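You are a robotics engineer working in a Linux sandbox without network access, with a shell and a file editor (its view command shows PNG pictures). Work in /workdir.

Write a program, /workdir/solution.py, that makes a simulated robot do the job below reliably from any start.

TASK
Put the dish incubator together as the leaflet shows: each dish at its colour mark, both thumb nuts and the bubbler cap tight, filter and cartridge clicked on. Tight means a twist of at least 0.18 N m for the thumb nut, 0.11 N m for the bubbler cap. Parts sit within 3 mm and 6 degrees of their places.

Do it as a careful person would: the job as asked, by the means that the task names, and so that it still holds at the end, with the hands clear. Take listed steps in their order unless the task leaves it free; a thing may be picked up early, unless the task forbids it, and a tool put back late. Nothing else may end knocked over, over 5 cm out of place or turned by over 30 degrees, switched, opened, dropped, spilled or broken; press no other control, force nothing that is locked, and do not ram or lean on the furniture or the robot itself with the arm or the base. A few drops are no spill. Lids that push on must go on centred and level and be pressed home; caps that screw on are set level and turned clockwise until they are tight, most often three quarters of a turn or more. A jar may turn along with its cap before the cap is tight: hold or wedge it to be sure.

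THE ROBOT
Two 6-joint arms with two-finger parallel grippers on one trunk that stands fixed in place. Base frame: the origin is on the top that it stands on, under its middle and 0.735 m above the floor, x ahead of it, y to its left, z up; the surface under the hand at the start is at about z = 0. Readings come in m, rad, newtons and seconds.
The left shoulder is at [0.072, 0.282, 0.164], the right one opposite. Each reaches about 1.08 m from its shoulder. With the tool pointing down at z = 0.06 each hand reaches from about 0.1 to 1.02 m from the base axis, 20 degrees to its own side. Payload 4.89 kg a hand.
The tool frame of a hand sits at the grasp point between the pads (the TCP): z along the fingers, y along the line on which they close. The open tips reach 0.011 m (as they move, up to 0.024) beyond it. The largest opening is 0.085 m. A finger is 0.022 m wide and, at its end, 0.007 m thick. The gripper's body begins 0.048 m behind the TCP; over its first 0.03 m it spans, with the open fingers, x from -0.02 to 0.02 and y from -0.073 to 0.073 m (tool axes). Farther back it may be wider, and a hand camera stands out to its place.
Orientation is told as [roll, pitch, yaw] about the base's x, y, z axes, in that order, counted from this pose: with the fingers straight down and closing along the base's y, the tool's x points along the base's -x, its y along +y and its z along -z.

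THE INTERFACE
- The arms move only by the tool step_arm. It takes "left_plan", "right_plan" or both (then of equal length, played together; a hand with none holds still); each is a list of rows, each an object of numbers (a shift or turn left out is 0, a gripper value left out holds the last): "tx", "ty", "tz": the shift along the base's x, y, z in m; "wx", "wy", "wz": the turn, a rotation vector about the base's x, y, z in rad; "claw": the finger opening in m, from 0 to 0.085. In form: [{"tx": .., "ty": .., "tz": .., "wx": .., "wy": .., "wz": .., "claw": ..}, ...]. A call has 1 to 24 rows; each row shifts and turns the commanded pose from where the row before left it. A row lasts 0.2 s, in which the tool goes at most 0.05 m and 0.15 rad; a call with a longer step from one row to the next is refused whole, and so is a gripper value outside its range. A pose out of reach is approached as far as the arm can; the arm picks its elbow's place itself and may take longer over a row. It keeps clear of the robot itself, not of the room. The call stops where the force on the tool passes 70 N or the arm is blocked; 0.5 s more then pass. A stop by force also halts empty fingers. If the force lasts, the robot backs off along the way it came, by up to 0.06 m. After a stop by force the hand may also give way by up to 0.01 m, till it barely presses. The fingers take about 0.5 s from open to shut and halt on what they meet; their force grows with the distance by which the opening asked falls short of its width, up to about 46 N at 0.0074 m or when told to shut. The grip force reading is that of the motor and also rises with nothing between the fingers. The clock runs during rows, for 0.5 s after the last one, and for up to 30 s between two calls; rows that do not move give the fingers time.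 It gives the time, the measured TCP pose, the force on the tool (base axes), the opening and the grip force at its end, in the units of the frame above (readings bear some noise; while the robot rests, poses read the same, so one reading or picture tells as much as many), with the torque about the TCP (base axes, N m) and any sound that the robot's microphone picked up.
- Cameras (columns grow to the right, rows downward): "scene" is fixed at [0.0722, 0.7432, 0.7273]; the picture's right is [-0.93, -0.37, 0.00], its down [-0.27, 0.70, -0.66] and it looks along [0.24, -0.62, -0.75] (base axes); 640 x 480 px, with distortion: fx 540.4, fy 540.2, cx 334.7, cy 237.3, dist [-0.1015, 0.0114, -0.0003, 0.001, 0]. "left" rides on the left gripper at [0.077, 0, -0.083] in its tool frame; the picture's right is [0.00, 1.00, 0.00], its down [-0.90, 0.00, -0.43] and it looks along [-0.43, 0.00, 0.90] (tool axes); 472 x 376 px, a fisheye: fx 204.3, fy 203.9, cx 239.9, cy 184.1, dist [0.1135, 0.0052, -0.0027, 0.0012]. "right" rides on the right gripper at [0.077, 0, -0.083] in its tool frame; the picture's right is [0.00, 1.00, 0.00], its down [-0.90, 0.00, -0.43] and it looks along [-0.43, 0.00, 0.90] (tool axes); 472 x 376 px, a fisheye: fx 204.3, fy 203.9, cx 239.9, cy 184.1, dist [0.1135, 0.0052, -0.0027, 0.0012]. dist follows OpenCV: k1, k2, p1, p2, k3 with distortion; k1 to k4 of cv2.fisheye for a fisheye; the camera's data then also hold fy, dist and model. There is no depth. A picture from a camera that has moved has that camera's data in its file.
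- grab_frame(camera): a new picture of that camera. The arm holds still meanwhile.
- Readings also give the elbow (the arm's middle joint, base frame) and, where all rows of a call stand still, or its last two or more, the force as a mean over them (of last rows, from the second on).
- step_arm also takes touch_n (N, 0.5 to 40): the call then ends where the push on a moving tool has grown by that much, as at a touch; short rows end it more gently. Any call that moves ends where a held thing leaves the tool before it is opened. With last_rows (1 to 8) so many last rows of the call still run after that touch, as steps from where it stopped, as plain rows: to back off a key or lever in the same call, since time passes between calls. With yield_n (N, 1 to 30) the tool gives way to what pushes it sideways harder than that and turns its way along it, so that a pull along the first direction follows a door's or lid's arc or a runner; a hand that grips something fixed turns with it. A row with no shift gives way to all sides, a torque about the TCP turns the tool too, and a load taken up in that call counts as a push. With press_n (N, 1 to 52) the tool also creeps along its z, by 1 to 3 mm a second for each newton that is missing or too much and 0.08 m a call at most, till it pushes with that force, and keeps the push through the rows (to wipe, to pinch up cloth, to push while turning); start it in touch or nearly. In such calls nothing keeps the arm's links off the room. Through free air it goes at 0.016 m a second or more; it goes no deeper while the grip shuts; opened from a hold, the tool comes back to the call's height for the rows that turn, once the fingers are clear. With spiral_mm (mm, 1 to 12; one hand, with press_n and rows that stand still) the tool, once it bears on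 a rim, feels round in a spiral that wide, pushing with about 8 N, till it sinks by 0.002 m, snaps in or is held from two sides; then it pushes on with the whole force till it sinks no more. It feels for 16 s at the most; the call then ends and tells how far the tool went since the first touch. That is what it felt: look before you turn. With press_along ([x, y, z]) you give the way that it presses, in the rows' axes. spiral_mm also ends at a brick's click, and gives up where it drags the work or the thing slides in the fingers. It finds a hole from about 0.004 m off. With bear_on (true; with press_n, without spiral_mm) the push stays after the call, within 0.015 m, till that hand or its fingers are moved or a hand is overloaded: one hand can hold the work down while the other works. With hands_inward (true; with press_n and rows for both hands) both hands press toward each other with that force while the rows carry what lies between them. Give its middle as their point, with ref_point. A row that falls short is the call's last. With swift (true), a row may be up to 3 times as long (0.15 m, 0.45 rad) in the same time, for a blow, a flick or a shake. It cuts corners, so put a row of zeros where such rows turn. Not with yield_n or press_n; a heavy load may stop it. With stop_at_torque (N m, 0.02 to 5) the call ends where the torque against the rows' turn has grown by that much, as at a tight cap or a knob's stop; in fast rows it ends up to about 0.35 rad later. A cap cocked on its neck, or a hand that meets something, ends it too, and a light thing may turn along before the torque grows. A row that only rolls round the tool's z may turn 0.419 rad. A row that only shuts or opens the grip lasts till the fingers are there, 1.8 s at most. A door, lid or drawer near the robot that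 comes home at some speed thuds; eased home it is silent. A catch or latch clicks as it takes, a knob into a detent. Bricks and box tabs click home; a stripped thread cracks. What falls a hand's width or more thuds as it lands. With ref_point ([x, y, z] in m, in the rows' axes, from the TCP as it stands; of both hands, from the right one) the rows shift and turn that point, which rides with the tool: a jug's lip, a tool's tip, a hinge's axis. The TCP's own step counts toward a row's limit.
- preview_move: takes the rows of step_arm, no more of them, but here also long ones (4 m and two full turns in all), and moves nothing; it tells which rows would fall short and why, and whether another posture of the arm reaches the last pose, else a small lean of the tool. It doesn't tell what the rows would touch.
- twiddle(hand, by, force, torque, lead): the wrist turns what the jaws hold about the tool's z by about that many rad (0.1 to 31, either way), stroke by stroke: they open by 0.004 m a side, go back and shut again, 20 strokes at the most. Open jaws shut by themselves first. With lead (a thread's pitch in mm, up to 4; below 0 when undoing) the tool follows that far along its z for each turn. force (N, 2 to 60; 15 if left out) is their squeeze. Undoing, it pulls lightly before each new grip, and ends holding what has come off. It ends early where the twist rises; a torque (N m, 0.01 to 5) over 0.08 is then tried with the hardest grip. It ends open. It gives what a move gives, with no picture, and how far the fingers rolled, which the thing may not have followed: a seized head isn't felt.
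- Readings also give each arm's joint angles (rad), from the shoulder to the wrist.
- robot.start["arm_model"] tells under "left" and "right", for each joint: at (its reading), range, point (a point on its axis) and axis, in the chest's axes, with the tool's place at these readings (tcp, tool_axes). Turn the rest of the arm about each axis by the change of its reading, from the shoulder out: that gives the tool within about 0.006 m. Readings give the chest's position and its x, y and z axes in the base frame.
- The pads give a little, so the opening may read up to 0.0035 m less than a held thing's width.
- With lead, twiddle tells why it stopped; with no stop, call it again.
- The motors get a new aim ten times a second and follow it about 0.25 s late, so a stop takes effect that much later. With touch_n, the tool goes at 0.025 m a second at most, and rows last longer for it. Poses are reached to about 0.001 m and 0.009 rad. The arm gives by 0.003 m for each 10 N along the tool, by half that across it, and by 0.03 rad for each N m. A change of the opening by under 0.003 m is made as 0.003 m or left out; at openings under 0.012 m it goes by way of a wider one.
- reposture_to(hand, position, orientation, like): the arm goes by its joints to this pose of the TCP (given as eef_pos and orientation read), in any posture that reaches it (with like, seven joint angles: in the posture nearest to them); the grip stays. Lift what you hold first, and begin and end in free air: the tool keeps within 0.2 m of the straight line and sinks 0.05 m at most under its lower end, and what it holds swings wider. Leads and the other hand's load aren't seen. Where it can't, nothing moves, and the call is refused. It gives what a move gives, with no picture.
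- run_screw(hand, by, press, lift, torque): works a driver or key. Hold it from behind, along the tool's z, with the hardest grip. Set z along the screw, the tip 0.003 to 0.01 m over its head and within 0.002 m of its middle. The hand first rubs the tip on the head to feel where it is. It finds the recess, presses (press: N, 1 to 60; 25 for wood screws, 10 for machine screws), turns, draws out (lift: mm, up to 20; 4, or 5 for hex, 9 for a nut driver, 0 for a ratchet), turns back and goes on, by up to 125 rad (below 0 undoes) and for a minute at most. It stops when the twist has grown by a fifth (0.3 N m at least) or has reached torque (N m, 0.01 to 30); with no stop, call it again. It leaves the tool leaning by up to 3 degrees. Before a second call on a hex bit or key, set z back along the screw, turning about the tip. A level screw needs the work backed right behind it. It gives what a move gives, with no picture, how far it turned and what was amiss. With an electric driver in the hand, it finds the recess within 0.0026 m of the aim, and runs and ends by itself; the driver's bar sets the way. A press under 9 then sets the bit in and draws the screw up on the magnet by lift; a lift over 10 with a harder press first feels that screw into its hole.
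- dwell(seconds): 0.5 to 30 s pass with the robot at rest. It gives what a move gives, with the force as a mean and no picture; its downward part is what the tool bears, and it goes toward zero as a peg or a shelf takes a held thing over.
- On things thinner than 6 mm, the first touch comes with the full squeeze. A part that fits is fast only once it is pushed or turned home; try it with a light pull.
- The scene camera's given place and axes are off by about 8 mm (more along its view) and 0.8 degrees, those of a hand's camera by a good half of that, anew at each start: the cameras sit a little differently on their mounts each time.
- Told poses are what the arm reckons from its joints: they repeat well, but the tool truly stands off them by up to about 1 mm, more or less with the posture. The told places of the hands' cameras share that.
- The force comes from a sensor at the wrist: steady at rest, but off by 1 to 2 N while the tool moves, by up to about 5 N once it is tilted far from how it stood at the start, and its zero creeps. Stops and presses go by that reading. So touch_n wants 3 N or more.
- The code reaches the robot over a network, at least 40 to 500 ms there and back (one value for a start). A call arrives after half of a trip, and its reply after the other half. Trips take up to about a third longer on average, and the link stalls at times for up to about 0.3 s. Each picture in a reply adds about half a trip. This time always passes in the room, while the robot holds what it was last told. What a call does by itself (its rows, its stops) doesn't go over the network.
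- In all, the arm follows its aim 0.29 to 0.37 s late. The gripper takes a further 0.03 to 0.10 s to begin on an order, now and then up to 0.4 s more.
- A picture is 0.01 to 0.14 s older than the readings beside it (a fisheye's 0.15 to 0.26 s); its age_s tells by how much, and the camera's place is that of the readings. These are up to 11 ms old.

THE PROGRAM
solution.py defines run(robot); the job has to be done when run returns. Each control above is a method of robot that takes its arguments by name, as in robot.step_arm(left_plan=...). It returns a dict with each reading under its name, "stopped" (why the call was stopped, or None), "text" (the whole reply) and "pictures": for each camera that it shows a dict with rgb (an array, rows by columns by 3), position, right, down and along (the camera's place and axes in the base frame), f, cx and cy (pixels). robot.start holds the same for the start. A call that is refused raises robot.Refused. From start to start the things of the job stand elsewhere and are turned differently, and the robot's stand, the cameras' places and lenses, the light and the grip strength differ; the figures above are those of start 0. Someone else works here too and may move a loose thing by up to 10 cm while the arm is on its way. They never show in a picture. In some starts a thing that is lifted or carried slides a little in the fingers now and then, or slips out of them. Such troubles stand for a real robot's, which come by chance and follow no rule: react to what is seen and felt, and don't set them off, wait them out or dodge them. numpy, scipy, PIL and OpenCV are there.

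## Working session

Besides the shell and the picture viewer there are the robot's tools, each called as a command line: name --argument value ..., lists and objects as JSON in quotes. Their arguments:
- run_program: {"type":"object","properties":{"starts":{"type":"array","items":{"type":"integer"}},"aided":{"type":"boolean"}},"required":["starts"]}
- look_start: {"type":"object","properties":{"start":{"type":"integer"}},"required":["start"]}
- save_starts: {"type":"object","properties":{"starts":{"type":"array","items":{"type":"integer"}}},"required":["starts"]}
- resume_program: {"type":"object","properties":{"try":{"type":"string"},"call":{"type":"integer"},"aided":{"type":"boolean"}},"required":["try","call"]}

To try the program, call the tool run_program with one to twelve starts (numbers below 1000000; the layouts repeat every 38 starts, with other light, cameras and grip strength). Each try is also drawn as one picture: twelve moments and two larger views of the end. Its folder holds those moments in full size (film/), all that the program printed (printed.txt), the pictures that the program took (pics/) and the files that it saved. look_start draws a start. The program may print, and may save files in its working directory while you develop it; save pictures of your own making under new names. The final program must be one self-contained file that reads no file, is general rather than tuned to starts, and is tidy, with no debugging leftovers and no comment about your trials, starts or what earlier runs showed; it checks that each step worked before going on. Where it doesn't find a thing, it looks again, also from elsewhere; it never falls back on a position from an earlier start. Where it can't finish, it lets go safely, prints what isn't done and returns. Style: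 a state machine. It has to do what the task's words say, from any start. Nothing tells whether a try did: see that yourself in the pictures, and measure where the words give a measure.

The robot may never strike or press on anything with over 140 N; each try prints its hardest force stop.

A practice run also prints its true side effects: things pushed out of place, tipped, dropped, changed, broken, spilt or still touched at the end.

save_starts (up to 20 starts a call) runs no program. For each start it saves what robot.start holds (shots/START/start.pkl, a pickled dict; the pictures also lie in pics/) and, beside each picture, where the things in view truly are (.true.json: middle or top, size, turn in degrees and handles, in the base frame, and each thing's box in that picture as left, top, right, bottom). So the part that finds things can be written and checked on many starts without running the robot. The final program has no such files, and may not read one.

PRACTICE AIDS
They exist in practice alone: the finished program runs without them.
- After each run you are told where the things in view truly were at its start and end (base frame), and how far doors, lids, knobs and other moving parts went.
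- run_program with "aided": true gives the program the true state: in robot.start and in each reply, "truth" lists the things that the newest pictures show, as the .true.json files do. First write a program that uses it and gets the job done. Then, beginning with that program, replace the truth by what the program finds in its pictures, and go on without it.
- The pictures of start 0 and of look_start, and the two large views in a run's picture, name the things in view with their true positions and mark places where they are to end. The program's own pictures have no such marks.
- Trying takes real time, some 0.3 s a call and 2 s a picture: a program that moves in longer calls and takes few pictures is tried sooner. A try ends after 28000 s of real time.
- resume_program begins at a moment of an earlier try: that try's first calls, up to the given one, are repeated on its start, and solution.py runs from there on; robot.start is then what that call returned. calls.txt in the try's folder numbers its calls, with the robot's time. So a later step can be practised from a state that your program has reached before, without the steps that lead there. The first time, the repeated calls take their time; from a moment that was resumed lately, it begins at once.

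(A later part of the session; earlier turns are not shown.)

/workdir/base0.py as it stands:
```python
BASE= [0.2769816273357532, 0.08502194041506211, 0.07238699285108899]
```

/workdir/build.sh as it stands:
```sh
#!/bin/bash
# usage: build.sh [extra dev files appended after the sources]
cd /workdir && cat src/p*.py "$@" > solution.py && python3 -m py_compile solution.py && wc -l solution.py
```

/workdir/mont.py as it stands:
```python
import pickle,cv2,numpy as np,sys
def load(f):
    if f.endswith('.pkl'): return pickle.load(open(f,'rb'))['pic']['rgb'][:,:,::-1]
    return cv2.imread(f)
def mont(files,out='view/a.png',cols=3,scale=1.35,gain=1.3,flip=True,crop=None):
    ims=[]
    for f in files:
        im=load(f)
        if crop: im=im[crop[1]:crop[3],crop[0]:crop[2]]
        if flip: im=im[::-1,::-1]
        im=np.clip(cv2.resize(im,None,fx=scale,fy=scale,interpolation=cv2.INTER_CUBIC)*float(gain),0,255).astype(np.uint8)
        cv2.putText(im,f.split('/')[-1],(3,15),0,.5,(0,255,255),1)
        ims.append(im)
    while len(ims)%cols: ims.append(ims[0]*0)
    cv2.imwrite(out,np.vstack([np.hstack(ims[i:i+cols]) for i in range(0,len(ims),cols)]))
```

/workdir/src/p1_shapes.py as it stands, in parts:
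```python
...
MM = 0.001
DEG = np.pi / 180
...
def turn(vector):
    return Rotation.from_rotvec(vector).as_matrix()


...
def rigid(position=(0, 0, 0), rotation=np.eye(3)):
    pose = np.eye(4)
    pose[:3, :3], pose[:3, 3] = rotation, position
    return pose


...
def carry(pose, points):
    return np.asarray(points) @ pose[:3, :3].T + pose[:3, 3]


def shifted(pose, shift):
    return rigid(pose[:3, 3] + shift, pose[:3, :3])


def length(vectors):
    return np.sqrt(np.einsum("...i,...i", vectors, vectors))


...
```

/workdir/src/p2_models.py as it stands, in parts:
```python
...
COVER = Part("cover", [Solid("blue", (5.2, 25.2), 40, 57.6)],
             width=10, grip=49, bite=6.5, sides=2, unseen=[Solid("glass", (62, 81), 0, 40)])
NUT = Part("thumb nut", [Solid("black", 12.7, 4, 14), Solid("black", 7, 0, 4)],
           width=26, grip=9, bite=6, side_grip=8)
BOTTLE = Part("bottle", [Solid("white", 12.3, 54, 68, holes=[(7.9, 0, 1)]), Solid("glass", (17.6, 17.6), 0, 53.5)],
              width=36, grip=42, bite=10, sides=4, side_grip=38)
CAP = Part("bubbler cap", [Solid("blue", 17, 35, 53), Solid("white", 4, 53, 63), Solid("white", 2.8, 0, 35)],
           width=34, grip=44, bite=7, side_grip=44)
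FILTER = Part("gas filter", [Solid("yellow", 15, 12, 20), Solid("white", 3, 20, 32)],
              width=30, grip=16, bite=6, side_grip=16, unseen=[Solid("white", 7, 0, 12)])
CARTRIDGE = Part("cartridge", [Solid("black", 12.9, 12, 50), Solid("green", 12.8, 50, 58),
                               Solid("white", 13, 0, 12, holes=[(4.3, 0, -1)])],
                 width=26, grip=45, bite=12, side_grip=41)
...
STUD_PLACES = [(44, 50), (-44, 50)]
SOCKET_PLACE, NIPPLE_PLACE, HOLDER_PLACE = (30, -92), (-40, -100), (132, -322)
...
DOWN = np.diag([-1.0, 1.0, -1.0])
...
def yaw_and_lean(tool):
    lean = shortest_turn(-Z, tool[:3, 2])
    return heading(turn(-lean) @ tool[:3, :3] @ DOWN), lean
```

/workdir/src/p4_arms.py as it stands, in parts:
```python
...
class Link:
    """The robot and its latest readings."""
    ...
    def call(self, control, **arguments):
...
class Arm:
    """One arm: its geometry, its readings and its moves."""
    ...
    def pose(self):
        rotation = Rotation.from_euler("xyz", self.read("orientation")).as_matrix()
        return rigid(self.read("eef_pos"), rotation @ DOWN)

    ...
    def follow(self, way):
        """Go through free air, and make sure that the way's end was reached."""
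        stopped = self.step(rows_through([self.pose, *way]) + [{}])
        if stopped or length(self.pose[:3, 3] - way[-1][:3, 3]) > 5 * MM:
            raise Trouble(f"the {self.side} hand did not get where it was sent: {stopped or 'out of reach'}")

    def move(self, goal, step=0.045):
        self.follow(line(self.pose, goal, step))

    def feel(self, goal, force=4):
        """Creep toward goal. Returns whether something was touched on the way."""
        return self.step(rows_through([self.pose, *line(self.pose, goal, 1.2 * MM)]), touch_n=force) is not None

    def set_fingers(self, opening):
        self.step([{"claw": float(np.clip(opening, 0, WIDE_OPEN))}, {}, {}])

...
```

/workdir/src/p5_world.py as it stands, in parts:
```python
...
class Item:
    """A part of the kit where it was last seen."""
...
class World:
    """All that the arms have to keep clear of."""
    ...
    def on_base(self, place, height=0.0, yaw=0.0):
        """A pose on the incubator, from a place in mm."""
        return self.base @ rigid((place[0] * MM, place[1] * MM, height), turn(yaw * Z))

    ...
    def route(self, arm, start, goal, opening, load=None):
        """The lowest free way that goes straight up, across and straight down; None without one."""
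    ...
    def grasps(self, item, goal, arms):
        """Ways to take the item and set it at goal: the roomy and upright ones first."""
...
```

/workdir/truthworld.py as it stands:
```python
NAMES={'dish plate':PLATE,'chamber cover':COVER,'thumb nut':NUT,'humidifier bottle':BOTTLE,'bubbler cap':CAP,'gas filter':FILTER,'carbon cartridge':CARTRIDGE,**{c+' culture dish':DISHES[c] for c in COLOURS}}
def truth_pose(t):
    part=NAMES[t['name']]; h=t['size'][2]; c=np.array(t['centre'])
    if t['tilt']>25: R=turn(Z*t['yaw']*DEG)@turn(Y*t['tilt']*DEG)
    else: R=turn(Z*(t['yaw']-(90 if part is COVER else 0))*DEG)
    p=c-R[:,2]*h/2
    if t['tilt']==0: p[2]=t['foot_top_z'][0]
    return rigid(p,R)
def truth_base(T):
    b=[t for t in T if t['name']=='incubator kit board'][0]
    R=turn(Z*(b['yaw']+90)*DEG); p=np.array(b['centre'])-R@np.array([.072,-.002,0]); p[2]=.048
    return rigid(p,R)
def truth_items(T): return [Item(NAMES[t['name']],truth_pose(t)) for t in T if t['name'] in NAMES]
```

```bash
cd /workdir && cut -c1-260 runs/009_start0/printed.txt | sed 's/stopped in row.*tool got//' | head -70; tail -3 runs/009_start0/calls.txt
```

```text
['dish plate', 'dish plate', 'blue dish', 'red dish', 'green dish', 'yellow dish', 'cover', 'bottle', 'thumb nut', 'thumb nut', 'bubbler cap', 'gas filter', 'cartridge']
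dish plate
reach True
err [0.   0.1  0.34] [0.   0.   0.09]
    None | [] [0.2189, 0.2941, 0.0313] [-0.2, -3.6, 4.5] [0.27, 0.01, 0.02] w 0.0559 45.9
    None | [] [0.2703, 0.1783, 0.095] [0.0, 0.1, -1.6] [-0.01, 0.0, 0.01] w 0.0559 45.6
err [ 0.04  0.52 -0.46] [ 0.18 -0.1   0.09]
err2 [ 0.04  0.62 -0.46] [ 0.18 -0.1   0.09]
touch True [0.54 0.12 0.94]
     | ["stopped in row 9 (right hand): the force on the tool changed by as much as was asked; the 
    None | [] [0.2708, 0.178, 0.0714] [0.8, -0.3, 0.3] [0.04, 0.11, 0.01] w 0.0764 0.0
goal [0.2703 0.1778 0.048 ] [('dish plate', [0.27, 0.178, 0.055], 94.0, 0, [0.048, 0.061]), ('dish plate', [0.256, 0.41, 0.015], 101.0, 0, [0.008, 0.021])]
dish plate
reach True
err [ 0.2   0.   -0.06] [ 0.    0.   -0.11]
    None | [] [0.2561, 0.41, 0.0309] [0.3, -1.5, 1.3] [0.01, 0.21, 0.08] w 0.0559 45.6
    None | [] [0.2758, 0.0923, 0.0948] [0.6, 0.2, -0.9] [-0.02, 0.09, 0.01] w 0.0559 45.6
err [-0.68  0.3  -0.66] [-0.11 -0.12  0.44]
err2 [0.42 0.6  0.34] [ 0.4   0.03 -0.02]
touch True [-0.48  0.3   0.64]
     | ["stopped in row 9 (right hand): the force on the tool changed by as much as was asked; the 
    None | [] [0.276, 0.0924, 0.0712] [0.2, 0.1, 0.3] [-0.03, 0.04, 0.02] w 0.0764 0.1
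goal [0.2765 0.092  0.048 ] [('dish plate', [0.27, 0.178, 0.055], 94.0, 0, [0.048, 0.061]), ('dish plate', [0.276, 0.093, 0.055], 94.0, 0, [0.048, 0.061])]
blue dish
reach True
err [-0.9  -0.1   0.17] [-0.16  0.16  0.18]
    None | [] [0.2628, -0.1748, 0.0381] [0.5, -0.8, 1.0] [0.09, 0.07, 0.02] w 0.0369 16.5
    None | [] [0.2963, 0.1803, 0.1113] [0.4, -0.2, 0.4] [0.02, 0.05, 0.02] w 0.0369 16.4
err [ 0.11  0.64 -0.23] [ 0.27  0.1  -0.06]
err2 [ 0.11  0.54 -0.23] [ 0.27  0.1  -0.06]
touch True [-0.59  0.34  0.47]
     | ["stopped in row 10 (right hand): the force on the tool changed by as much as was asked; th
    None | [] [0.2956, 0.18, 0.087] [0.4, -0.2, 0.4] [0.03, 0.04, 0.02] w 0.0577 0.0
goal [0.2962 0.1797 0.057 ] [('blue culture dish', [0.296, 0.18, 0.064], -56.0, 0, [0.057, 0.071])]
red dish
reach True
err [ 0.5  -0.3   0.27] [ 0.13  0.26 -0.23]
    None | [] [0.3234, -0.1053, 0.0378] [0.1, -0.2, 0.7] [0.03, 0.0, 0.01] w 0.0364 17.1
    None | [] [0.3026, 0.0943, 0.1114] [-0.1, -0.8, -0.1] [0.11, -0.01, 0.01] w 0.0364 17.2
err [ 0.19  0.42 -0.13] [ 0.3  -0.07  0.17]
err2 [ 0.29  0.52 -0.33] [-0.39  0.14  0.11]
touch True [-0.41 -0.18  0.47]
     | ["stopped in row 10 (right hand): the force on the tool changed by as much as was asked; th
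    None | [] [0.302, 0.0937, 0.087] [0.4, -0.7, 0.2] [0.1, 0.06, 0.03] w 0.0577 0.1
goal [0.3024 0.0939 0.057 ] [('red culture dish', [0.302, 0.094, 0.064], -95.0, 0, [0.057, 0.071])]
green dish
reach True
err [ 0.1   0.1  -0.13] [ 0.1   0.05 -0.22]
    None | [] [0.3271, -0.1689, 0.0377] [0.4, 0.5, 1.1] [-0.08, 0.06, 0.01] w 0.0369 16.5
    None | [] [0.2447, 0.176, 0.111] [0.6, -0.3, 0.1] [0.04, 0.09, 0.02] w 0.0369 16.5
err [ 0.38  0.1  -0.53] [-0.09 -0.06  0.12]
err2 [-0.12 -0.3   0.17] [-0.09 -0.06  0.12]
touch True [ 0.08 -0.1   0.07]
     | ["stopped in row 11 (right hand): the force on the tool changed by as much as was asked; th
    None | [] [0.2444, 0.1758, 0.0866] [0.4, 0.1, -0.1] [-0.02, 0.06, 0.03] w 0.0567 0.1
goal [0.2443 0.1759 0.057 ] [('green culture dish', [0.244, 0.176, 0.064], -75.0, 0, [0.057, 0.071])]
yellow dish
reach True
err [-0.4  -0.1  -0.33] [-0.11  0.01  0.11]
    None | [] [0.2576, -0.1091, 0.0374] [-0.2, -1.0, 0.5] [0.12, 0.0, 0.02] w 0.0364 18.0
    None | [] [0.2504, 0.0906, 0.1116] [0.1, 0.0, 0.0] [0.01, 0.02, 0.01] w 0.0364 17.7
err [-0.14  0.48  0.07] [-0.1   0.05 -0.33]
err2 [-0.24  0.48  0.07] [-0.15 -0.05  0.18]
touch True [ 0.36 -0.02 -0.03]
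     | ["stopped in row 10 (right hand): the force on the tool changed by as much as was asked; th
    None | [] [0.2509, 0.0901, 0.0864] [-0.6, 0.5, 0.4] [-0.08, -0.07, 0.03] w 0.0577 0.3
goal [0.2505 0.0901 0.057 ] [('yellow culture dish', [0.25, 0.091, 0.064], 164.0, 0, [0.057, 0.071])]
cover
reach True
err [-0.1  1.3 -0.1] [-0.12  0.11 -0.21]
97 157.4 s step_arm
98 158.8 s step_arm
99 159.0 s grab_frame
```

View /workdir/runs/009_start0/film.png

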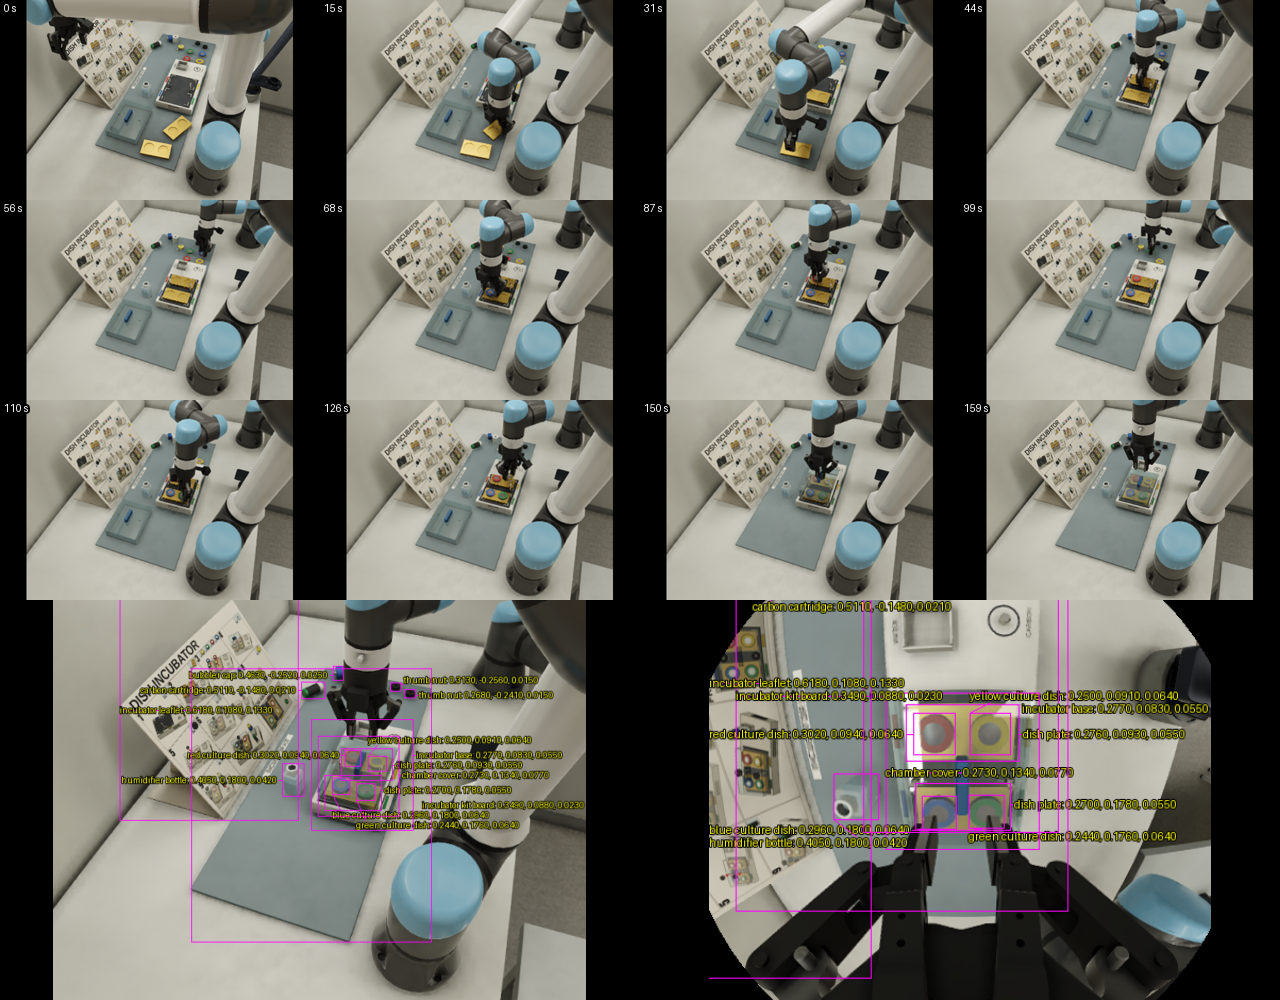

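```bash
cd /workdir && python3 - <<'E'
import pickle,glob
for f in sorted(glob.glob('runs/009_start0/v*.pkl')):
    d=pickle.load(open(f,'rb'))
    print(d['label'][:14].ljust(14),[(t['name'][:7],t['centre'],t['yaw'],t['tilt']) for t in d['truth'] if t['name'] in('bubbler cap','carbon cartridge')])
print([t for t in d['truth'] if 'base' in t['name']])
from mont import mont
fs=sorted(glob.glob('runs/009_start0/v*.pkl'))
mont([fs[i] for i in (0,1,2,6,7,8,18,19,20)],gain=1.2)
E
```

```text
hover dish pla [('bubbler', [0.454, -0.237, 0.025], 28.0, 90), ('carbon ', [0.514, -0.15, 0.021], 64.0, 90)]
above dish pla [('bubbler', [0.463, -0.252, 0.025], -58.0, 90), ('carbon ', [0.511, -0.149, 0.021], 150.0, 90)]
after dish pla [('bubbler', [0.463, -0.252, 0.025], -58.0, 90), ('carbon ', [0.511, -0.149, 0.021], 150.0, 90)]
hover dish pla [('bubbler', [0.463, -0.252, 0.025], -58.0, 90), ('carbon ', [0.511, -0.149, 0.021], 150.0, 90)]
above dish pla [('bubbler', [0.463, -0.252, 0.025], -58.0, 90), ('carbon ', [0.511, -0.148, 0.021], 150.0, 90)]
after dish pla [('bubbler', [0.463, -0.252, 0.025], -58.0, 90), ('carbon ', [0.511, -0.148, 0.021], 150.0, 90)]
hover blue dis [('bubbler', [0.463, -0.252, 0.025], -58.0, 90), ('carbon ', [0.511, -0.148, 0.021], 150.0, 90)]
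above blue dis [('bubbler', [0.463, -0.252, 0.025], -58.0, 90), ('carbon ', [0.511, -0.148, 0.021], 150.0, 90)]
after blue dis [('bubbler', [0.463, -0.252, 0.025], -58.0, 90), ('carbon ', [0.511, -0.148, 0.021], 150.0, 90)]
hover red dish [('bubbler', [0.463, -0.252, 0.025], -58.0, 90), ('carbon ', [0.511, -0.148, 0.021], 150.0, 90)]
above red dish [('bubbler', [0.463, -0.252, 0.025], -58.0, 90), ('carbon ', [0.511, -0.148, 0.021], 150.0, 90)]
after red dish [('bubbler', [0.463, -0.252, 0.025], -58.0, 90), ('carbon ', [0.511, -0.148, 0.021], 150.0, 90)]
hover green di [('bubbler', [0.463, -0.252, 0.025], -58.0, 90), ('carbon ', [0.511, -0.148, 0.021], 150.0, 90)]
above green di [('bubbler', [0.463, -0.252, 0.025], -58.0, 90), ('carbon ', [0.511, -0.148, 0.021], 150.0, 90)]
after green di [('bubbler', [0.463, -0.252, 0.025], -58.0, 90), ('carbon ', [0.511, -0.148, 0.021], 150.0, 90)]
hover yellow d [('bubbler', [0.463, -0.252, 0.025], -58.0, 90), ('carbon ', [0.511, -0.148, 0.021], 150.0, 90)]
above yellow d [('bubbler', [0.463, -0.252, 0.025], -58.0, 90), ('carbon ', [0.511, -0.148, 0.021], 150.0, 90)]
after yellow d [('bubbler', [0.463, -0.252, 0.025], -58.0, 90), ('carbon ', [0.511, -0.148, 0.021], 150.0, 90)]
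hover cover    [('bubbler', [0.463, -0.252, 0.025], -58.0, 90), ('carbon ', [0.511, -0.148, 0.021], 150.0, 90)]
above cover    [('bubbler', [0.463, -0.252, 0.025], -58.0, 90), ('carbon ', [0.511, -0.148, 0.021], 150.0, 90)]
after cover    [('bubbler', [0.463, -0.252, 0.025], -58.0, 90), ('carbon ', [0.511, -0.148, 0.021], 150.0, 90)]
[{'name': 'incubator base', 'centre': [0.277, 0.083, 0.055], 'size': [0.28, 0.152, 0.094], 'yaw': -86.0, 'tilt': 0, 'foot_top_z': [0.008, 0.102]}]
```

View /workdir/view/a.png

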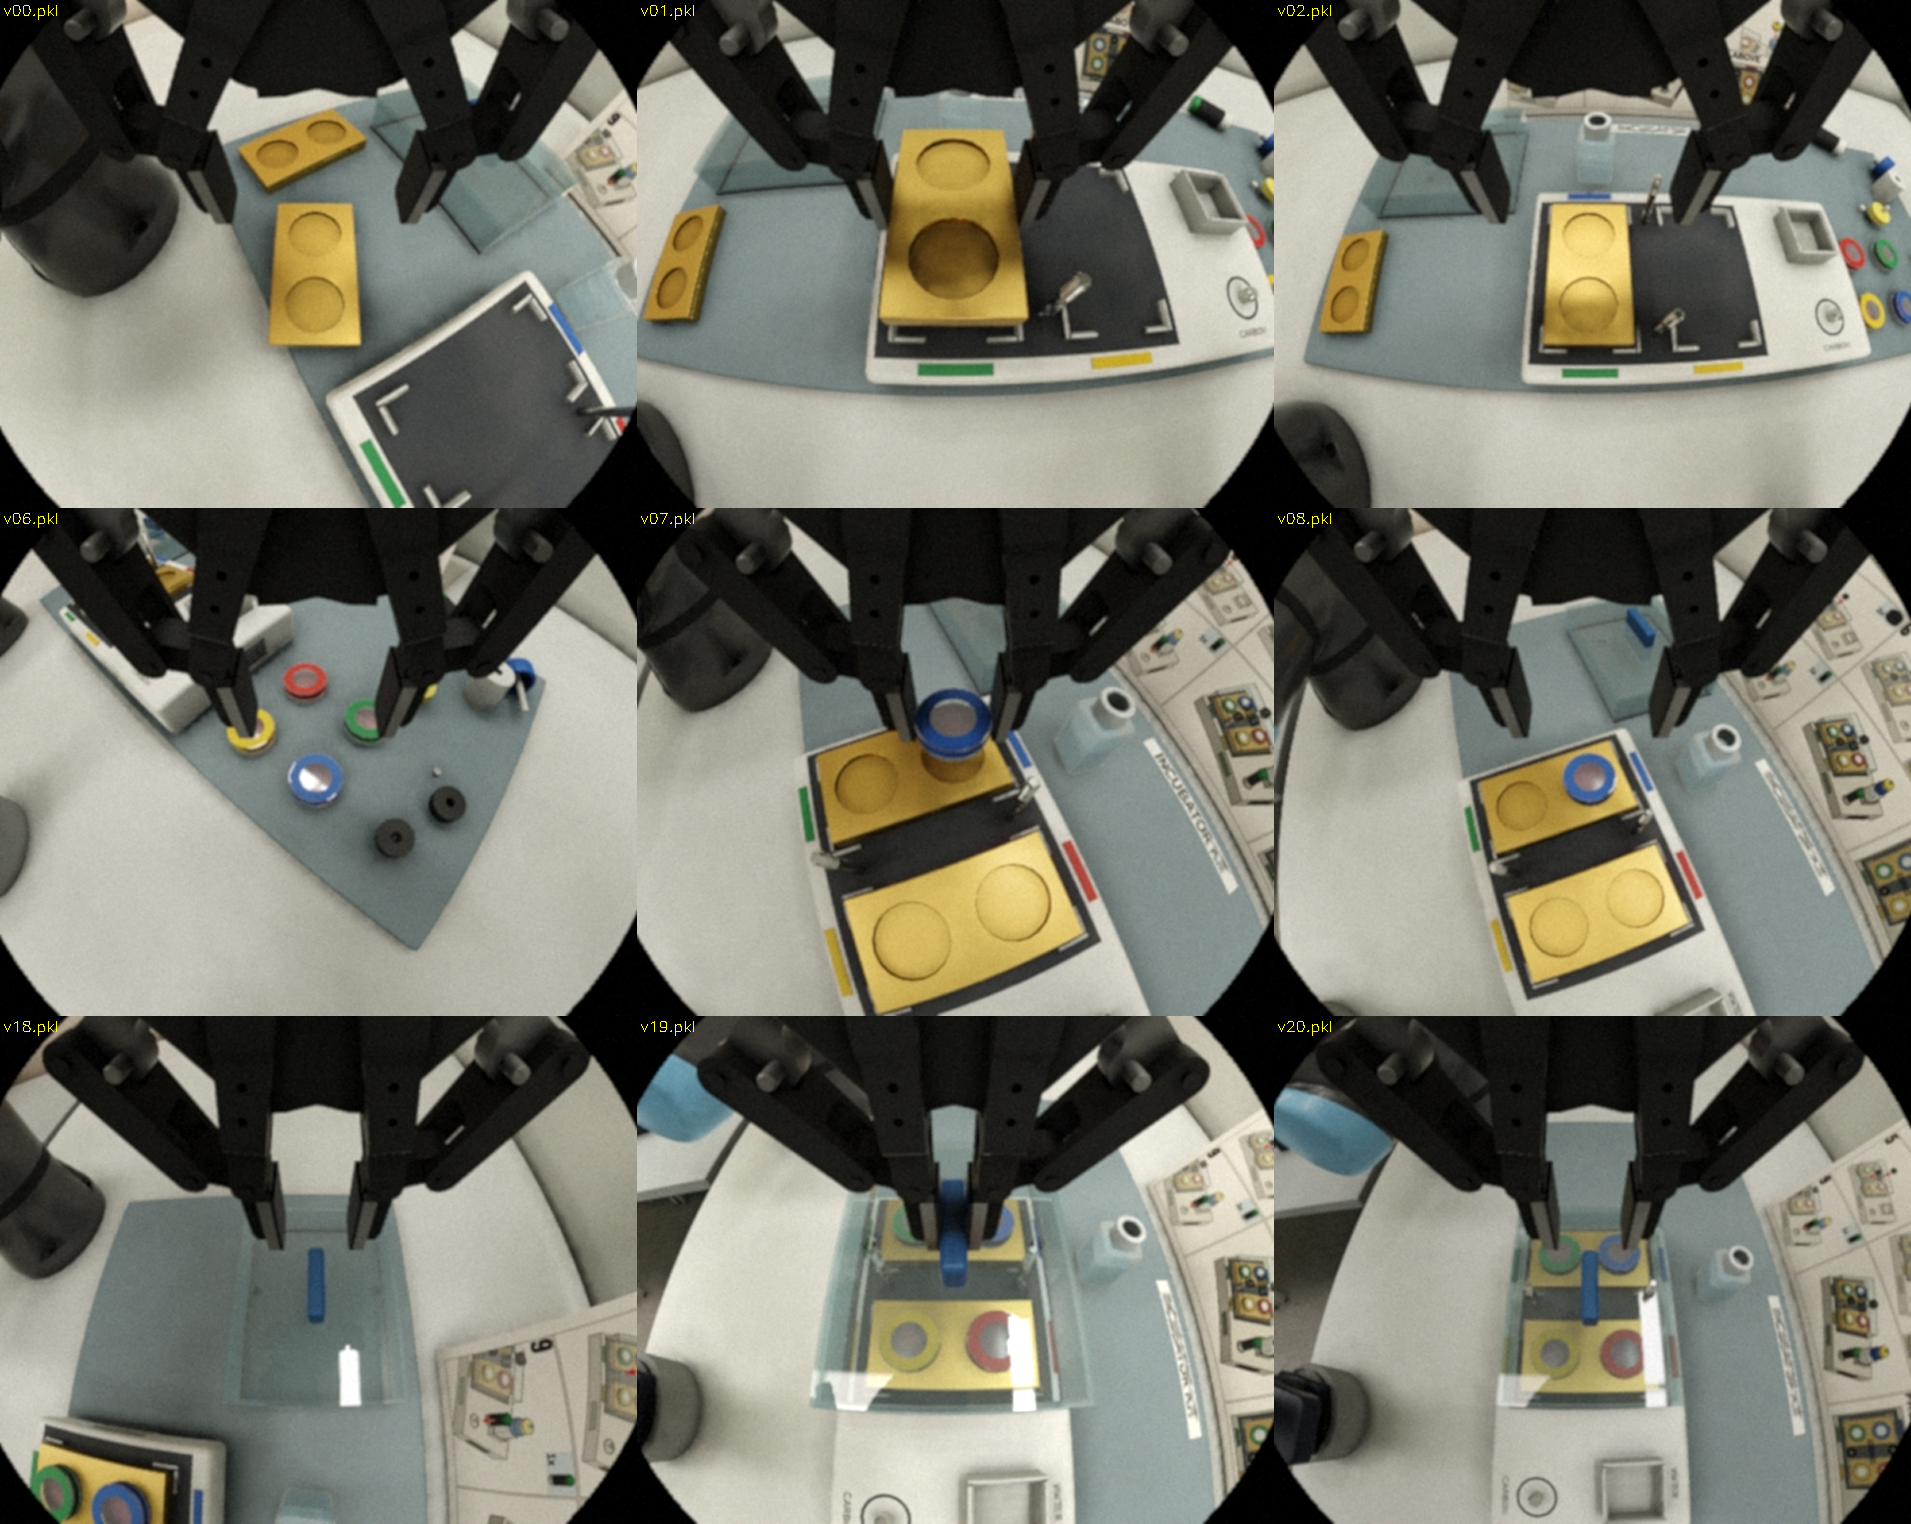

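```bash
cd /workdir && cat > expc.py <<'E'

import pickle,re
def brief(reply,side,label=''):
    extra=[re.sub('; the commanded pose.*','',l) for l in reply['text'].split('\n') if not l.startswith(('left','right','chest','t:','truth'))]
    print('  ',label,'t',reply.get('t'),'S' if reply['stopped'] else '-',extra,reply.get(side+'_eef_pos'),reply.get(side+'_orientation'),'F',reply.get(side+'_contact_force'),'T',reply.get(side+'_ft_torque'),'w',reply.get(side+'_grip_width'),reply.get(side+'_gripper_force'),{k:v for k,v in reply.items() if not k.startswith(('left','right','chest')) and k not in('t','text','stopped','pictures','truth','arm_model','taken')})
N=[0]
def snap(arm,label,part=None):
    r=arm.link.call('grab_frame',camera=arm.side)
    pickle.dump(dict(pic=r['pictures'][arm.side],truth=r.get('truth'),tool=arm.pose,opening=arm.opening,side=arm.side,label=label),open('v%02d.pkl'%N[0],'wb')); N[0]+=1
    if part: print('  truth',label,[(t['centre'],t['yaw'],t['tilt'],t['foot_top_z']) for t in r['truth'] if NAMES.get(t['name']) is part or 'base' in t['name']])
    return r
def setup(robot):
    robot.start.setdefault('arm_model',{'left':{'point':[[0.06,0.42,0]]},'right':{'point':[[0.06,-0.42,0]]}})
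    L=Link(robot); arms=[Arm(L,'right'),Arm(L,'left')]; w=World(arms)
    w.base=rigid((BASE[0],BASE[1],.048),turn(BASE[2]*Z))
    return L,arms[0],w
def take(w,arm,it,goal,rise=0.025,claw=0):
    g=next(w.grasps(it,goal,[arm])); print(it.part.name,'lean',length(yaw_and_lean(g.pick.tool)[1])/DEG,length(yaw_and_lean(g.place.tool)[1])/DEG,g.pick.gap,g.place.gap)
    arm.follow(w.route(arm,arm.pose,shifted(g.pick.tool,0.07*Z),0.085)); arm.set_fingers(g.pick.opening)
    snap(arm,'hover '+it.part.name)
    arm.move(g.pick.tool,0.025); arm.set_fingers(claw); brief(arm.link.reading,arm.side,'grip')
    arm.follow(w.route(arm,arm.pose,shifted(g.place.tool,rise*Z),it.part.width,g))
    snap(arm,'above '+it.part.name,it.part)
    return g
E
cat > exp7.py <<'E'
def run(robot):
    L,arm,w=setup(robot)
    w.items=[Item(COVER,w.on_base((0,50))),Item(NUT,rigid((0.268,-0.241,0.008))),Item(NUT,rigid((0.313,-0.256,0.008))),Item(BOTTLE,rigid((0.405,0.18,0.008)))]
    for it,place in zip(w.items[1:3],STUD_PLACES):
        goal=w.on_base(place,0.04)
        g=take(w,arm,it,goal,0.03)
        arm.move(shifted(g.place.tool,0.019*Z),0.01)
        print('touch',arm.feel(shifted(g.place.tool,-0.004*Z)),((arm.pose-g.place.tool)[:3,3]/MM).round(2)); brief(L.reading,arm.side)
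        snap(arm,'touch',NUT)
        if place[0]<0:
            brief(L.call('step_arm',right_plan=[{}]*5,press_n=8,spiral_mm=3),arm.side,'spiral'); snap(arm,'spiral',NUT)
        for k in range(3):
            r=L.call('twiddle',hand='right',by=6.3 if place[0]>0 else 25,force=15,torque=0.25,lead=1.0); brief(r,arm.side,'twiddle'); print(((arm.pose-g.place.tool)[:3,3]/MM).round(2))
            snap(arm,'tw',NUT)
            if 'twist' in r['text'] and k: break
        arm.set_fingers(0.046); arm.move(shifted(arm.pose,0.07*Z)); snap(arm,'after',NUT)
        it.pose=goal
E
./build.sh truthworld.py base0.py expc.py exp7.py
```

```text
878 solution.py
```

resume_program --try "009_start0" --call 98 --aided true

```text
start 0: the program ran to its end; ended at 497 s after 40 calls; force stops 0; side effects: none; picture: runs/010_start0/film.png
truly, at the start (base frame, m): dish plate middle [0.219, 0.294, 0.015], turned 157.0 degrees; dish plate middle [0.256, 0.41, 0.015], turned 101.0 degrees; blue culture dish middle [0.263, -0.174, 0.015], turned -86.0 degrees; red culture dish middle [0.323, -0.105, 0.015], turned -86.0 degrees; green culture dish middle [0.327, -0.169, 0.015], turned -86.0 degrees; yellow culture dish middle [0.258, -0.109, 0.015], turned -86.0 degrees; chamber cover middle [0.4, 0.342, 0.037], turned -86.0 degrees; humidifier bottle middle [0.405, 0.18, 0.042], turned 88.0 degrees; thumb nut middle [0.268, -0.241, 0.015], turned -86.0 degrees; thumb nut middle [0.313, -0.256, 0.015], turned 166.0 degrees; bubbler cap middle [0.454, -0.237, 0.025], turned 28.0 degrees; gas filter middle [0.382, -0.18, 0.024], turned -95.0 degrees; carbon cartridge middle [0.514, -0.15, 0.021], turned 64.0 degrees; incubator leaflet middle [0.618, 0.108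, 0.133], turned -86.0 degrees; incubator kit board middle [0.349, 0.088, 0.023], turned -86.0 degrees
truly, at the end (base frame, m): dish plate middle [0.269, 0.178, 0.055], turned 94.0 degrees; dish plate middle [0.276, 0.092, 0.055], turned 94.0 degrees; blue culture dish middle [0.295, 0.18, 0.064], turned -56.0 degrees; red culture dish middle [0.302, 0.094, 0.064], turned -95.0 degrees; green culture dish middle [0.244, 0.176, 0.064], turned -75.0 degrees; yellow culture dish middle [0.25, 0.09, 0.064], turned 165.0 degrees; chamber cover middle [0.274, 0.134, 0.077], turned -86.0 degrees; humidifier bottle middle [0.405, 0.18, 0.042], turned 88.0 degrees; thumb nut middle [0.317, 0.138, 0.096], turned -85.0 degrees; thumb nut middle [0.229, 0.131, 0.093], turned 177.0 degrees; bubbler cap middle [0.463, -0.252, 0.025], turned -58.0 degrees; gas filter middle [0.382, -0.181, 0.024], turned -95.0 degrees; carbon cartridge middle [0.511, -0.149, 0.021], turned 150.0 degrees; incubator base middle [0.277, 0.082, 0.055], turned -86.0 degrees; incubator kit board middle [0.349, 0.088, 0.023], turned -86.0 degrees; incubator leaflet middle [0.618, 0.108, 0.133], turned -86.0 degrees
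y as much as was asked'] [0.2294, 0.1313, 0.1193] [-0.002, 0.002, 0.941] F [0.2, -0.1, 0.3] T [-0.03, 0.1, 0.01] w 0.0252 45.9 {'stopped in row 8 (right hand)': "the force on the tool changed by as much as was asked; the commanded pose now lies on the row's line, as far along as the tool got", 'fingers rolled': 6.301, 'strokes': 4, 'stopped in row 15 (right hand)': "the force on the tool changed by as much as was asked; the commanded pose now lies on the row's line, as far along as the tool got"}
  truth touch [([0.317, 0.138, 0.096], -85.0, 0, [0.089, 0.103]), ([0.229, 0.131, 0.099], -170.0, 0, [0.092, 0.106]), ([0.277, 0.083, 0.055], -86.0, 0, [0.008, 0.102])]
   spiral t 328.0 - ['the right tool went since the first touch: [-0.0003, -0.0007, -0.0013]'] [0.229, 0.1305, 0.1178] [0.004, -0.032, 0.979] F [-0.5, 15.7, 8.3] T [0.15, 0.03, 0.01] w 0.0252 46.0 {'the right tool went since the first touch': [-0.0003, -0.0007, -0.0013]}
  truth spiral [([0.317, 0.138, 0.096], -85.0, 0, [0.089, 0.103]), ([0.229, 0.131, 0.099], -168.0, 0, [0.092, 0.106]), ([0.277, 0.083, 0.055], -86.0, 0, [0.008, 0.102])]
   twiddle t 394.1 - ['fingers rolled: 18.326', 'strokes: 7'] [0.23, 0.1311, 0.1141] [0.015, -0.007, -1.629] F [-0.7, 0.2, 0.0] T [-0.03, -0.09, 0.01] w 0.038 0.0 {'fingers rolled': 18.326, 'strokes': 7}
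[ 0.52 -0.61 -0.92]
  truth tw [([0.317, 0.138, 0.096], -85.0, 0, [0.089, 0.103]), ([0.229, 0.131, 0.096], -138.0, 0, [0.089, 0.103]), ([0.277, 0.082, 0.055], -86.0, 0, [0.008, 0.102])]
   twiddle t 458.3 - ['fingers rolled: 15.708', 'strokes: 6'] [0.229, 0.1306, 0.1101] [0.005, -0.005, -1.63] F [0.1, -0.1, 0.6] T [0.01, 0.04, 0.02] w 0.038 0.1 {'fingers rolled': 15.708, 'strokes': 6}
[-0.48 -1.11 -4.92]
  truth tw [([0.317, 0.137, 0.096], -85.0, 0, [0.089, 0.103]), ([0.229, 0.131, 0.094], 42.0, 0, [0.087, 0.101]), ([0.277, 0.082, 0.055], -86.0, 0, [0.008, 0.102])]
   twiddle t 492.8 S ['fingers rolled: 3.508', 'strokes: 4', 'stopped: the twist at the wrist rose to the torque asked for'] [0.2289, 0.1308, 0.11] [-0.005, 0.003, 0.738] F [0.2, -0.1, 0.1] T [0.0, 0.03, 0.01] w 0.038 0.0 {'fingers rolled': 3.508, 'strokes': 4}
[-0.58 -0.91 -5.02]
  truth tw [([0.317, 0.138, 0.096], -85.0, 0, [0.089, 0.103]), ([0.229, 0.131, 0.093], 177.0, 0, [0.086, 0.1]), ([0.277, 0.082, 0.055], -86.0, 0, [0.008, 0.102])]
  truth after [([0.317, 0.138, 0.096], -85.0, 0, [0.089, 0.103]), ([0.229, 0.131, 0.093], 177.0, 0, [0.086, 0.1]), ([0.277, 0.082, 0.055], -86.0, 0, [0.008, 0.102])]
```

```bash
cd /workdir && sed -i 's/,{k:v for k,v in reply.items().*/)/' expc.py && cut -c1-250 runs/010_start0/printed.txt | sed "s/{'.*//" | head -24; python3 - <<'E'
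import glob
from mont import mont
fs=sorted(glob.glob('runs/010_start0/v*.pkl'))
mont([fs[i] for i in (0,1,2,6,8,len(fs)-1)],gain=1.2,crop=(86,60,386,300),scale=2)
E
```

```text
thumb nut lean 0.0 0.0 0.0052177322363606525 0.005217732236360649
   grip t 168.5 - [] [0.2677, -0.2406, 0.0351] [0.0, -0.003, 0.173] F [0.6, 0.1, 0.7] T [-0.04, 0.1, 0.02] w 0.0255 45.9 {}
  truth above thumb nut [([0.317, 0.137, 0.125], -42.0, 1, [0.118, 0.132]), ([0.313, -0.256, 0.015], 166.0, 0, [0.008, 0.022]), ([0.277, 0.083, 0.055], -86.0, 0, [0.008, 0.102])]
touch True [ 0.15  0.23 13.38]
    t 176.4 S ['stopped in row 8 (right hand): the force on the tool changed by as much as was asked'] [0.3174, 0.1383, 0.1284] [0.002, 0.0, 0.943] F [0.4, -1.2, 1.2] T [0.12, 0.04, 0.01] w 0.0255 45.6 
  truth touch [([0.317, 0.138, 0.108], -42.0, 1, [0.101, 0.116]), ([0.313, -0.256, 0.015], 166.0, 0, [0.008, 0.022]), ([0.277, 0.083, 0.055], -86.0, 0, [0.008, 0.102])]
   twiddle t 211.3 - ['fingers rolled: 6.301', 'strokes: 4'] [0.3176, 0.1372, 0.1259] [0.0, 0.007, 0.928] F [0.3, -0.2, 0.6] T [0.01, 0.05, 0.0] w 0.0385 0.1 
[ 0.35 -0.87 10.88]
  truth tw [([0.317, 0.138, 0.098], -42.0, 0, [0.091, 0.105]), ([0.313, -0.256, 0.015], 166.0, 0, [0.008, 0.022]), ([0.277, 0.083, 0.055], -86.0, 0, [0.008, 0.102])]
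   twiddle t 258.5 - ['fingers rolled: 6.301', 'strokes: 6'] [0.3171, 0.1374, 0.125] [0.009, 0.007, 0.127] F [-0.2, -0.2, 0.3] T [0.01, 0.01, 0.01] w 0.0377 0.0 
[-0.15 -0.67  9.98]
  truth tw [([0.317, 0.138, 0.097], -84.0, 0, [0.09, 0.104]), ([0.313, -0.256, 0.015], 166.0, 0, [0.008, 0.022]), ([0.277, 0.083, 0.055], -86.0, 0, [0.008, 0.102])]
   twiddle t 288.0 - ['fingers rolled: 6.301', 'strokes: 4'] [0.3176, 0.1382, 0.1245] [0.018, 0.009, 0.106] F [0.0, -0.1, 0.1] T [0.0, 0.01, 0.01] w 0.0385 0.1 
[0.35 0.13 9.48]
  truth tw [([0.317, 0.138, 0.096], -85.0, 0, [0.089, 0.103]), ([0.313, -0.256, 0.015], 166.0, 0, [0.008, 0.022]), ([0.277, 0.083, 0.055], -86.0, 0, [0.008, 0.102])]
  truth after [([0.317, 0.138, 0.096], -85.0, 0, [0.089, 0.103]), ([0.313, -0.256, 0.015], 166.0, 0, [0.008, 0.022]), ([0.277, 0.083, 0.055], -86.0, 0, [0.008, 0.102])]
thumb nut lean 0.0 0.0 0.0052177322363606525 0.005217732236360649
   grip t 300.7 - [] [0.3127, -0.2562, 0.0352] [0.003, 0.002, 0.524] F [0.4, 0.2, 0.4] T [-0.05, 0.07, 0.04] w 0.0252 45.9 
  truth above thumb nut [([0.317, 0.138, 0.096], -85.0, 0, [0.089, 0.103]), ([0.23, 0.132, 0.125], -170.0, 1, [0.118, 0.133]), ([0.277, 0.083, 0.055], -86.0, 0, [0.008, 0.102])]
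touch True [-0.08 -0.41  4.28]
    t 310.3 S ['stopped in row 15 (right hand): the force on the tool changed by as much as was asked'] [0.2294, 0.1313, 0.1193] [-0.002, 0.002, 0.941] F [0.2, -0.1, 0.3] T [-0.03, 0.1, 0.01] w 0.0252 45.9 
  truth touch [([0.317, 0.138, 0.096], -85.0, 0, [0.089, 0.103]), ([0.229, 0.131, 0.099], -170.0, 0, [0.092, 0.106]), ([0.277, 0.083, 0.055], -86.0, 0, [0.008, 0.102])]
   spiral t 328.0 - ['the right tool went since the first touch: [-0.0003, -0.0007, -0.0013]'] [0.229, 0.1305, 0.1178] [0.004, -0.032, 0.979] F [-0.5, 15.7, 8.3] T [0.15, 0.03, 0.01] w 0.0252 46.0 
  truth spiral [([0.317, 0.138, 0.096], -85.0, 0, [0.089, 0.103]), ([0.229, 0.131, 0.099], -168.0, 0, [0.092, 0.106]), ([0.277, 0.083, 0.055], -86.0, 0, [0.008, 0.102])]
```

View /workdir/view/a.png

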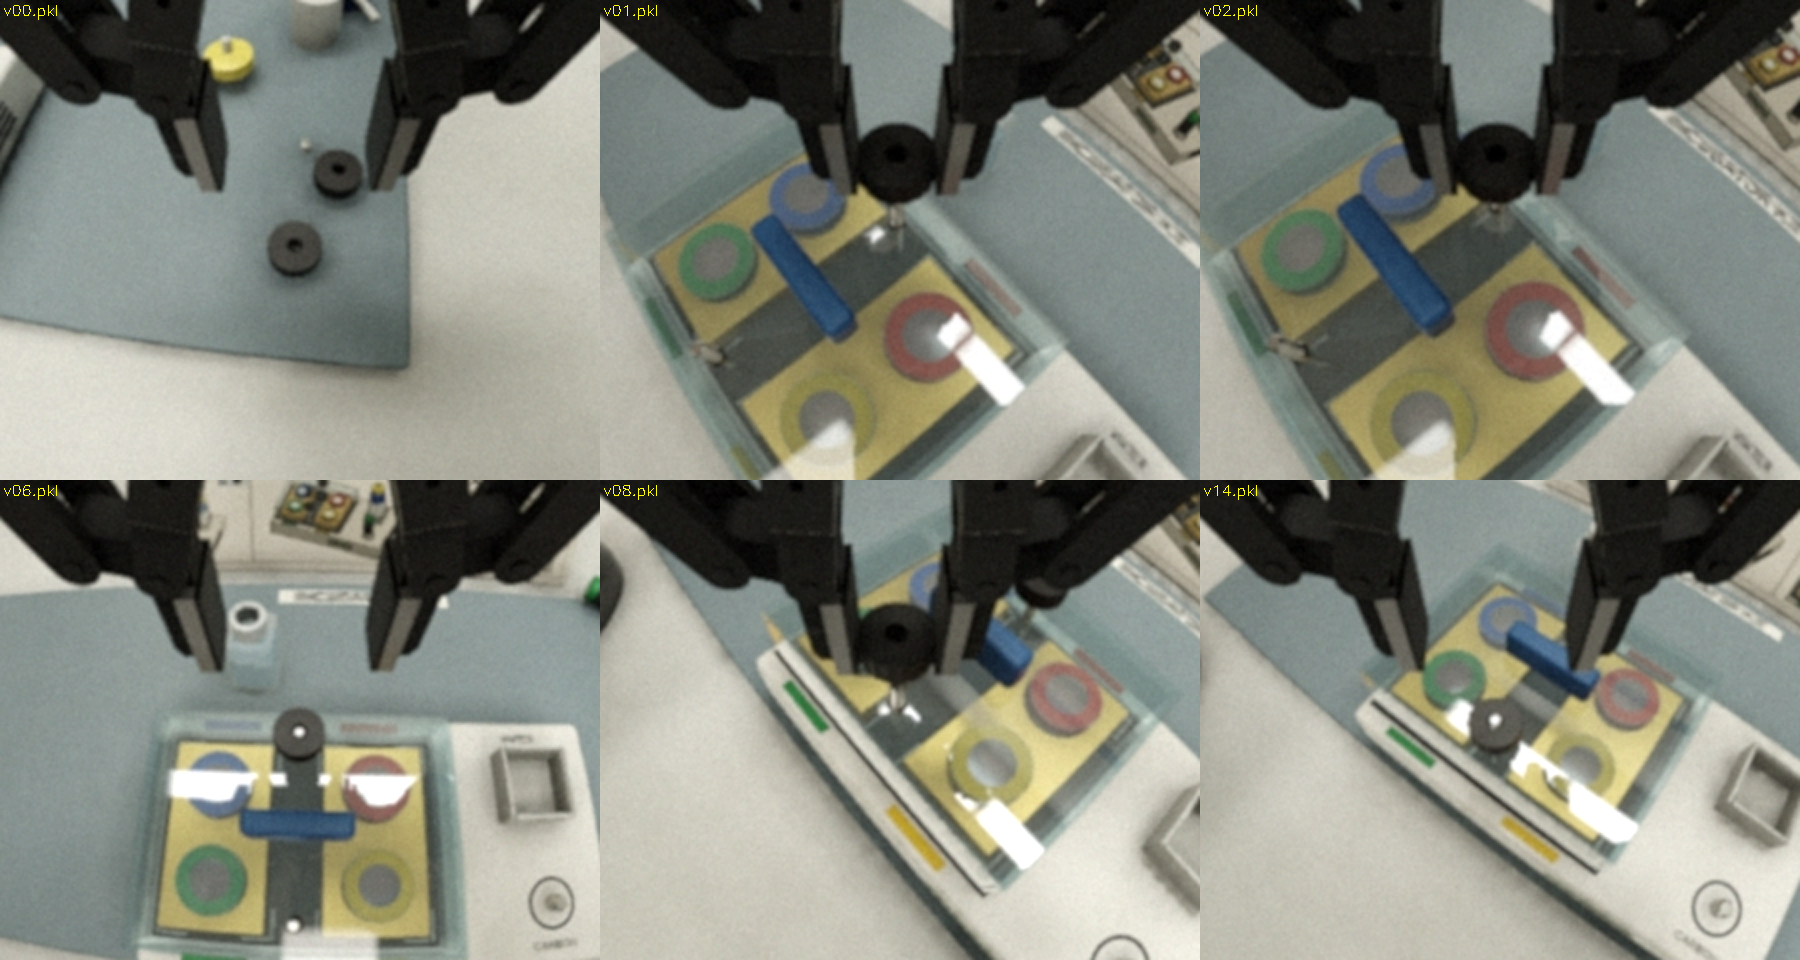

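```bash
cd /workdir && tail -4 runs/010_start0/calls.txt; head -3 runs/010_start0/calls.txt; cat > exp8.py <<'E'
def creep(L,arm,n,d=-0.04):
    out=[]
    for k in range(n):
        r=L.call('step_arm',right_plan=[{'wz':d},{},{},{}]); out.append((round(r['right_orientation'][2],3),r['right_ft_torque'][2]))
    print('creep',out)
def run(robot):
    L,arm,w=setup(robot)
    w.base=shifted(w.base,(0,-0.0007,0))
    cap=rigid((0.463,-0.252,0.025),turn(30*DEG*Z)@turn(90*DEG*Y))@rigid((0,0,-0.0315))
    car=rigid((0.511,-0.1485,0.021),turn(62*DEG*Z)@turn(90*DEG*Y))@rigid((0,0,-0.029))
    w.items=[Item(COVER,w.on_base((0,50))),Item(BOTTLE,rigid((0.405,0.18,0.008),turn(88*DEG*Z))),Item(CAP,cap),Item(FILTER,rigid((0.382,-0.1805,0.008))),Item(CARTRIDGE,car)]
    # tightness of the second nut
    p=rigid((0.229,0.1307,0.1135),arm.pose[:3,:3]); arm.move(p,0.02); arm.set_fingers(0); brief(L.reading,'right','nut'); creep(L,arm,6); arm.set_fingers(0.046); arm.move(shifted(arm.pose,0.08*Z)); snap(arm,'nut',NUT)
    it=w.items[1]; goal=w.on_base(SOCKET_PLACE)
    g=take(w,arm,it,goal,0.035)
    arm.move(shifted(g.place.tool,0.022*Z),0.01)
    print('touch',arm.feel(shifted(g.place.tool,-0.004*Z)),((arm.pose-g.place.tool)[:3,3]/MM).round(2)); brief(L.reading,arm.side)
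    arm.set_fingers(g.place.opening); arm.move(shifted(arm.pose,0.08*Z)); snap(arm,'after',BOTTLE); it.pose=goal
    for it in (w.items[2],w.items[4]):
        c=carry(it.pose,it.part.solids[0].centre)
        for yaw in (0,):
            arm.follow(w.route(arm,arm.pose,rigid((c[0]+0.06,c[1],0.13),DOWN),0.085)); snap(arm,'look',it.part)
E
./build.sh truthworld.py base0.py expc.py exp8.py
```

```text
135 493.0 s grab_frame
136 494.9 s step_arm
137 496.3 s step_arm
138 496.5 s grab_frame
1 2.0 s step_arm
2 4.4 s step_arm
3 4.7 s preview_move
883 solution.py
```

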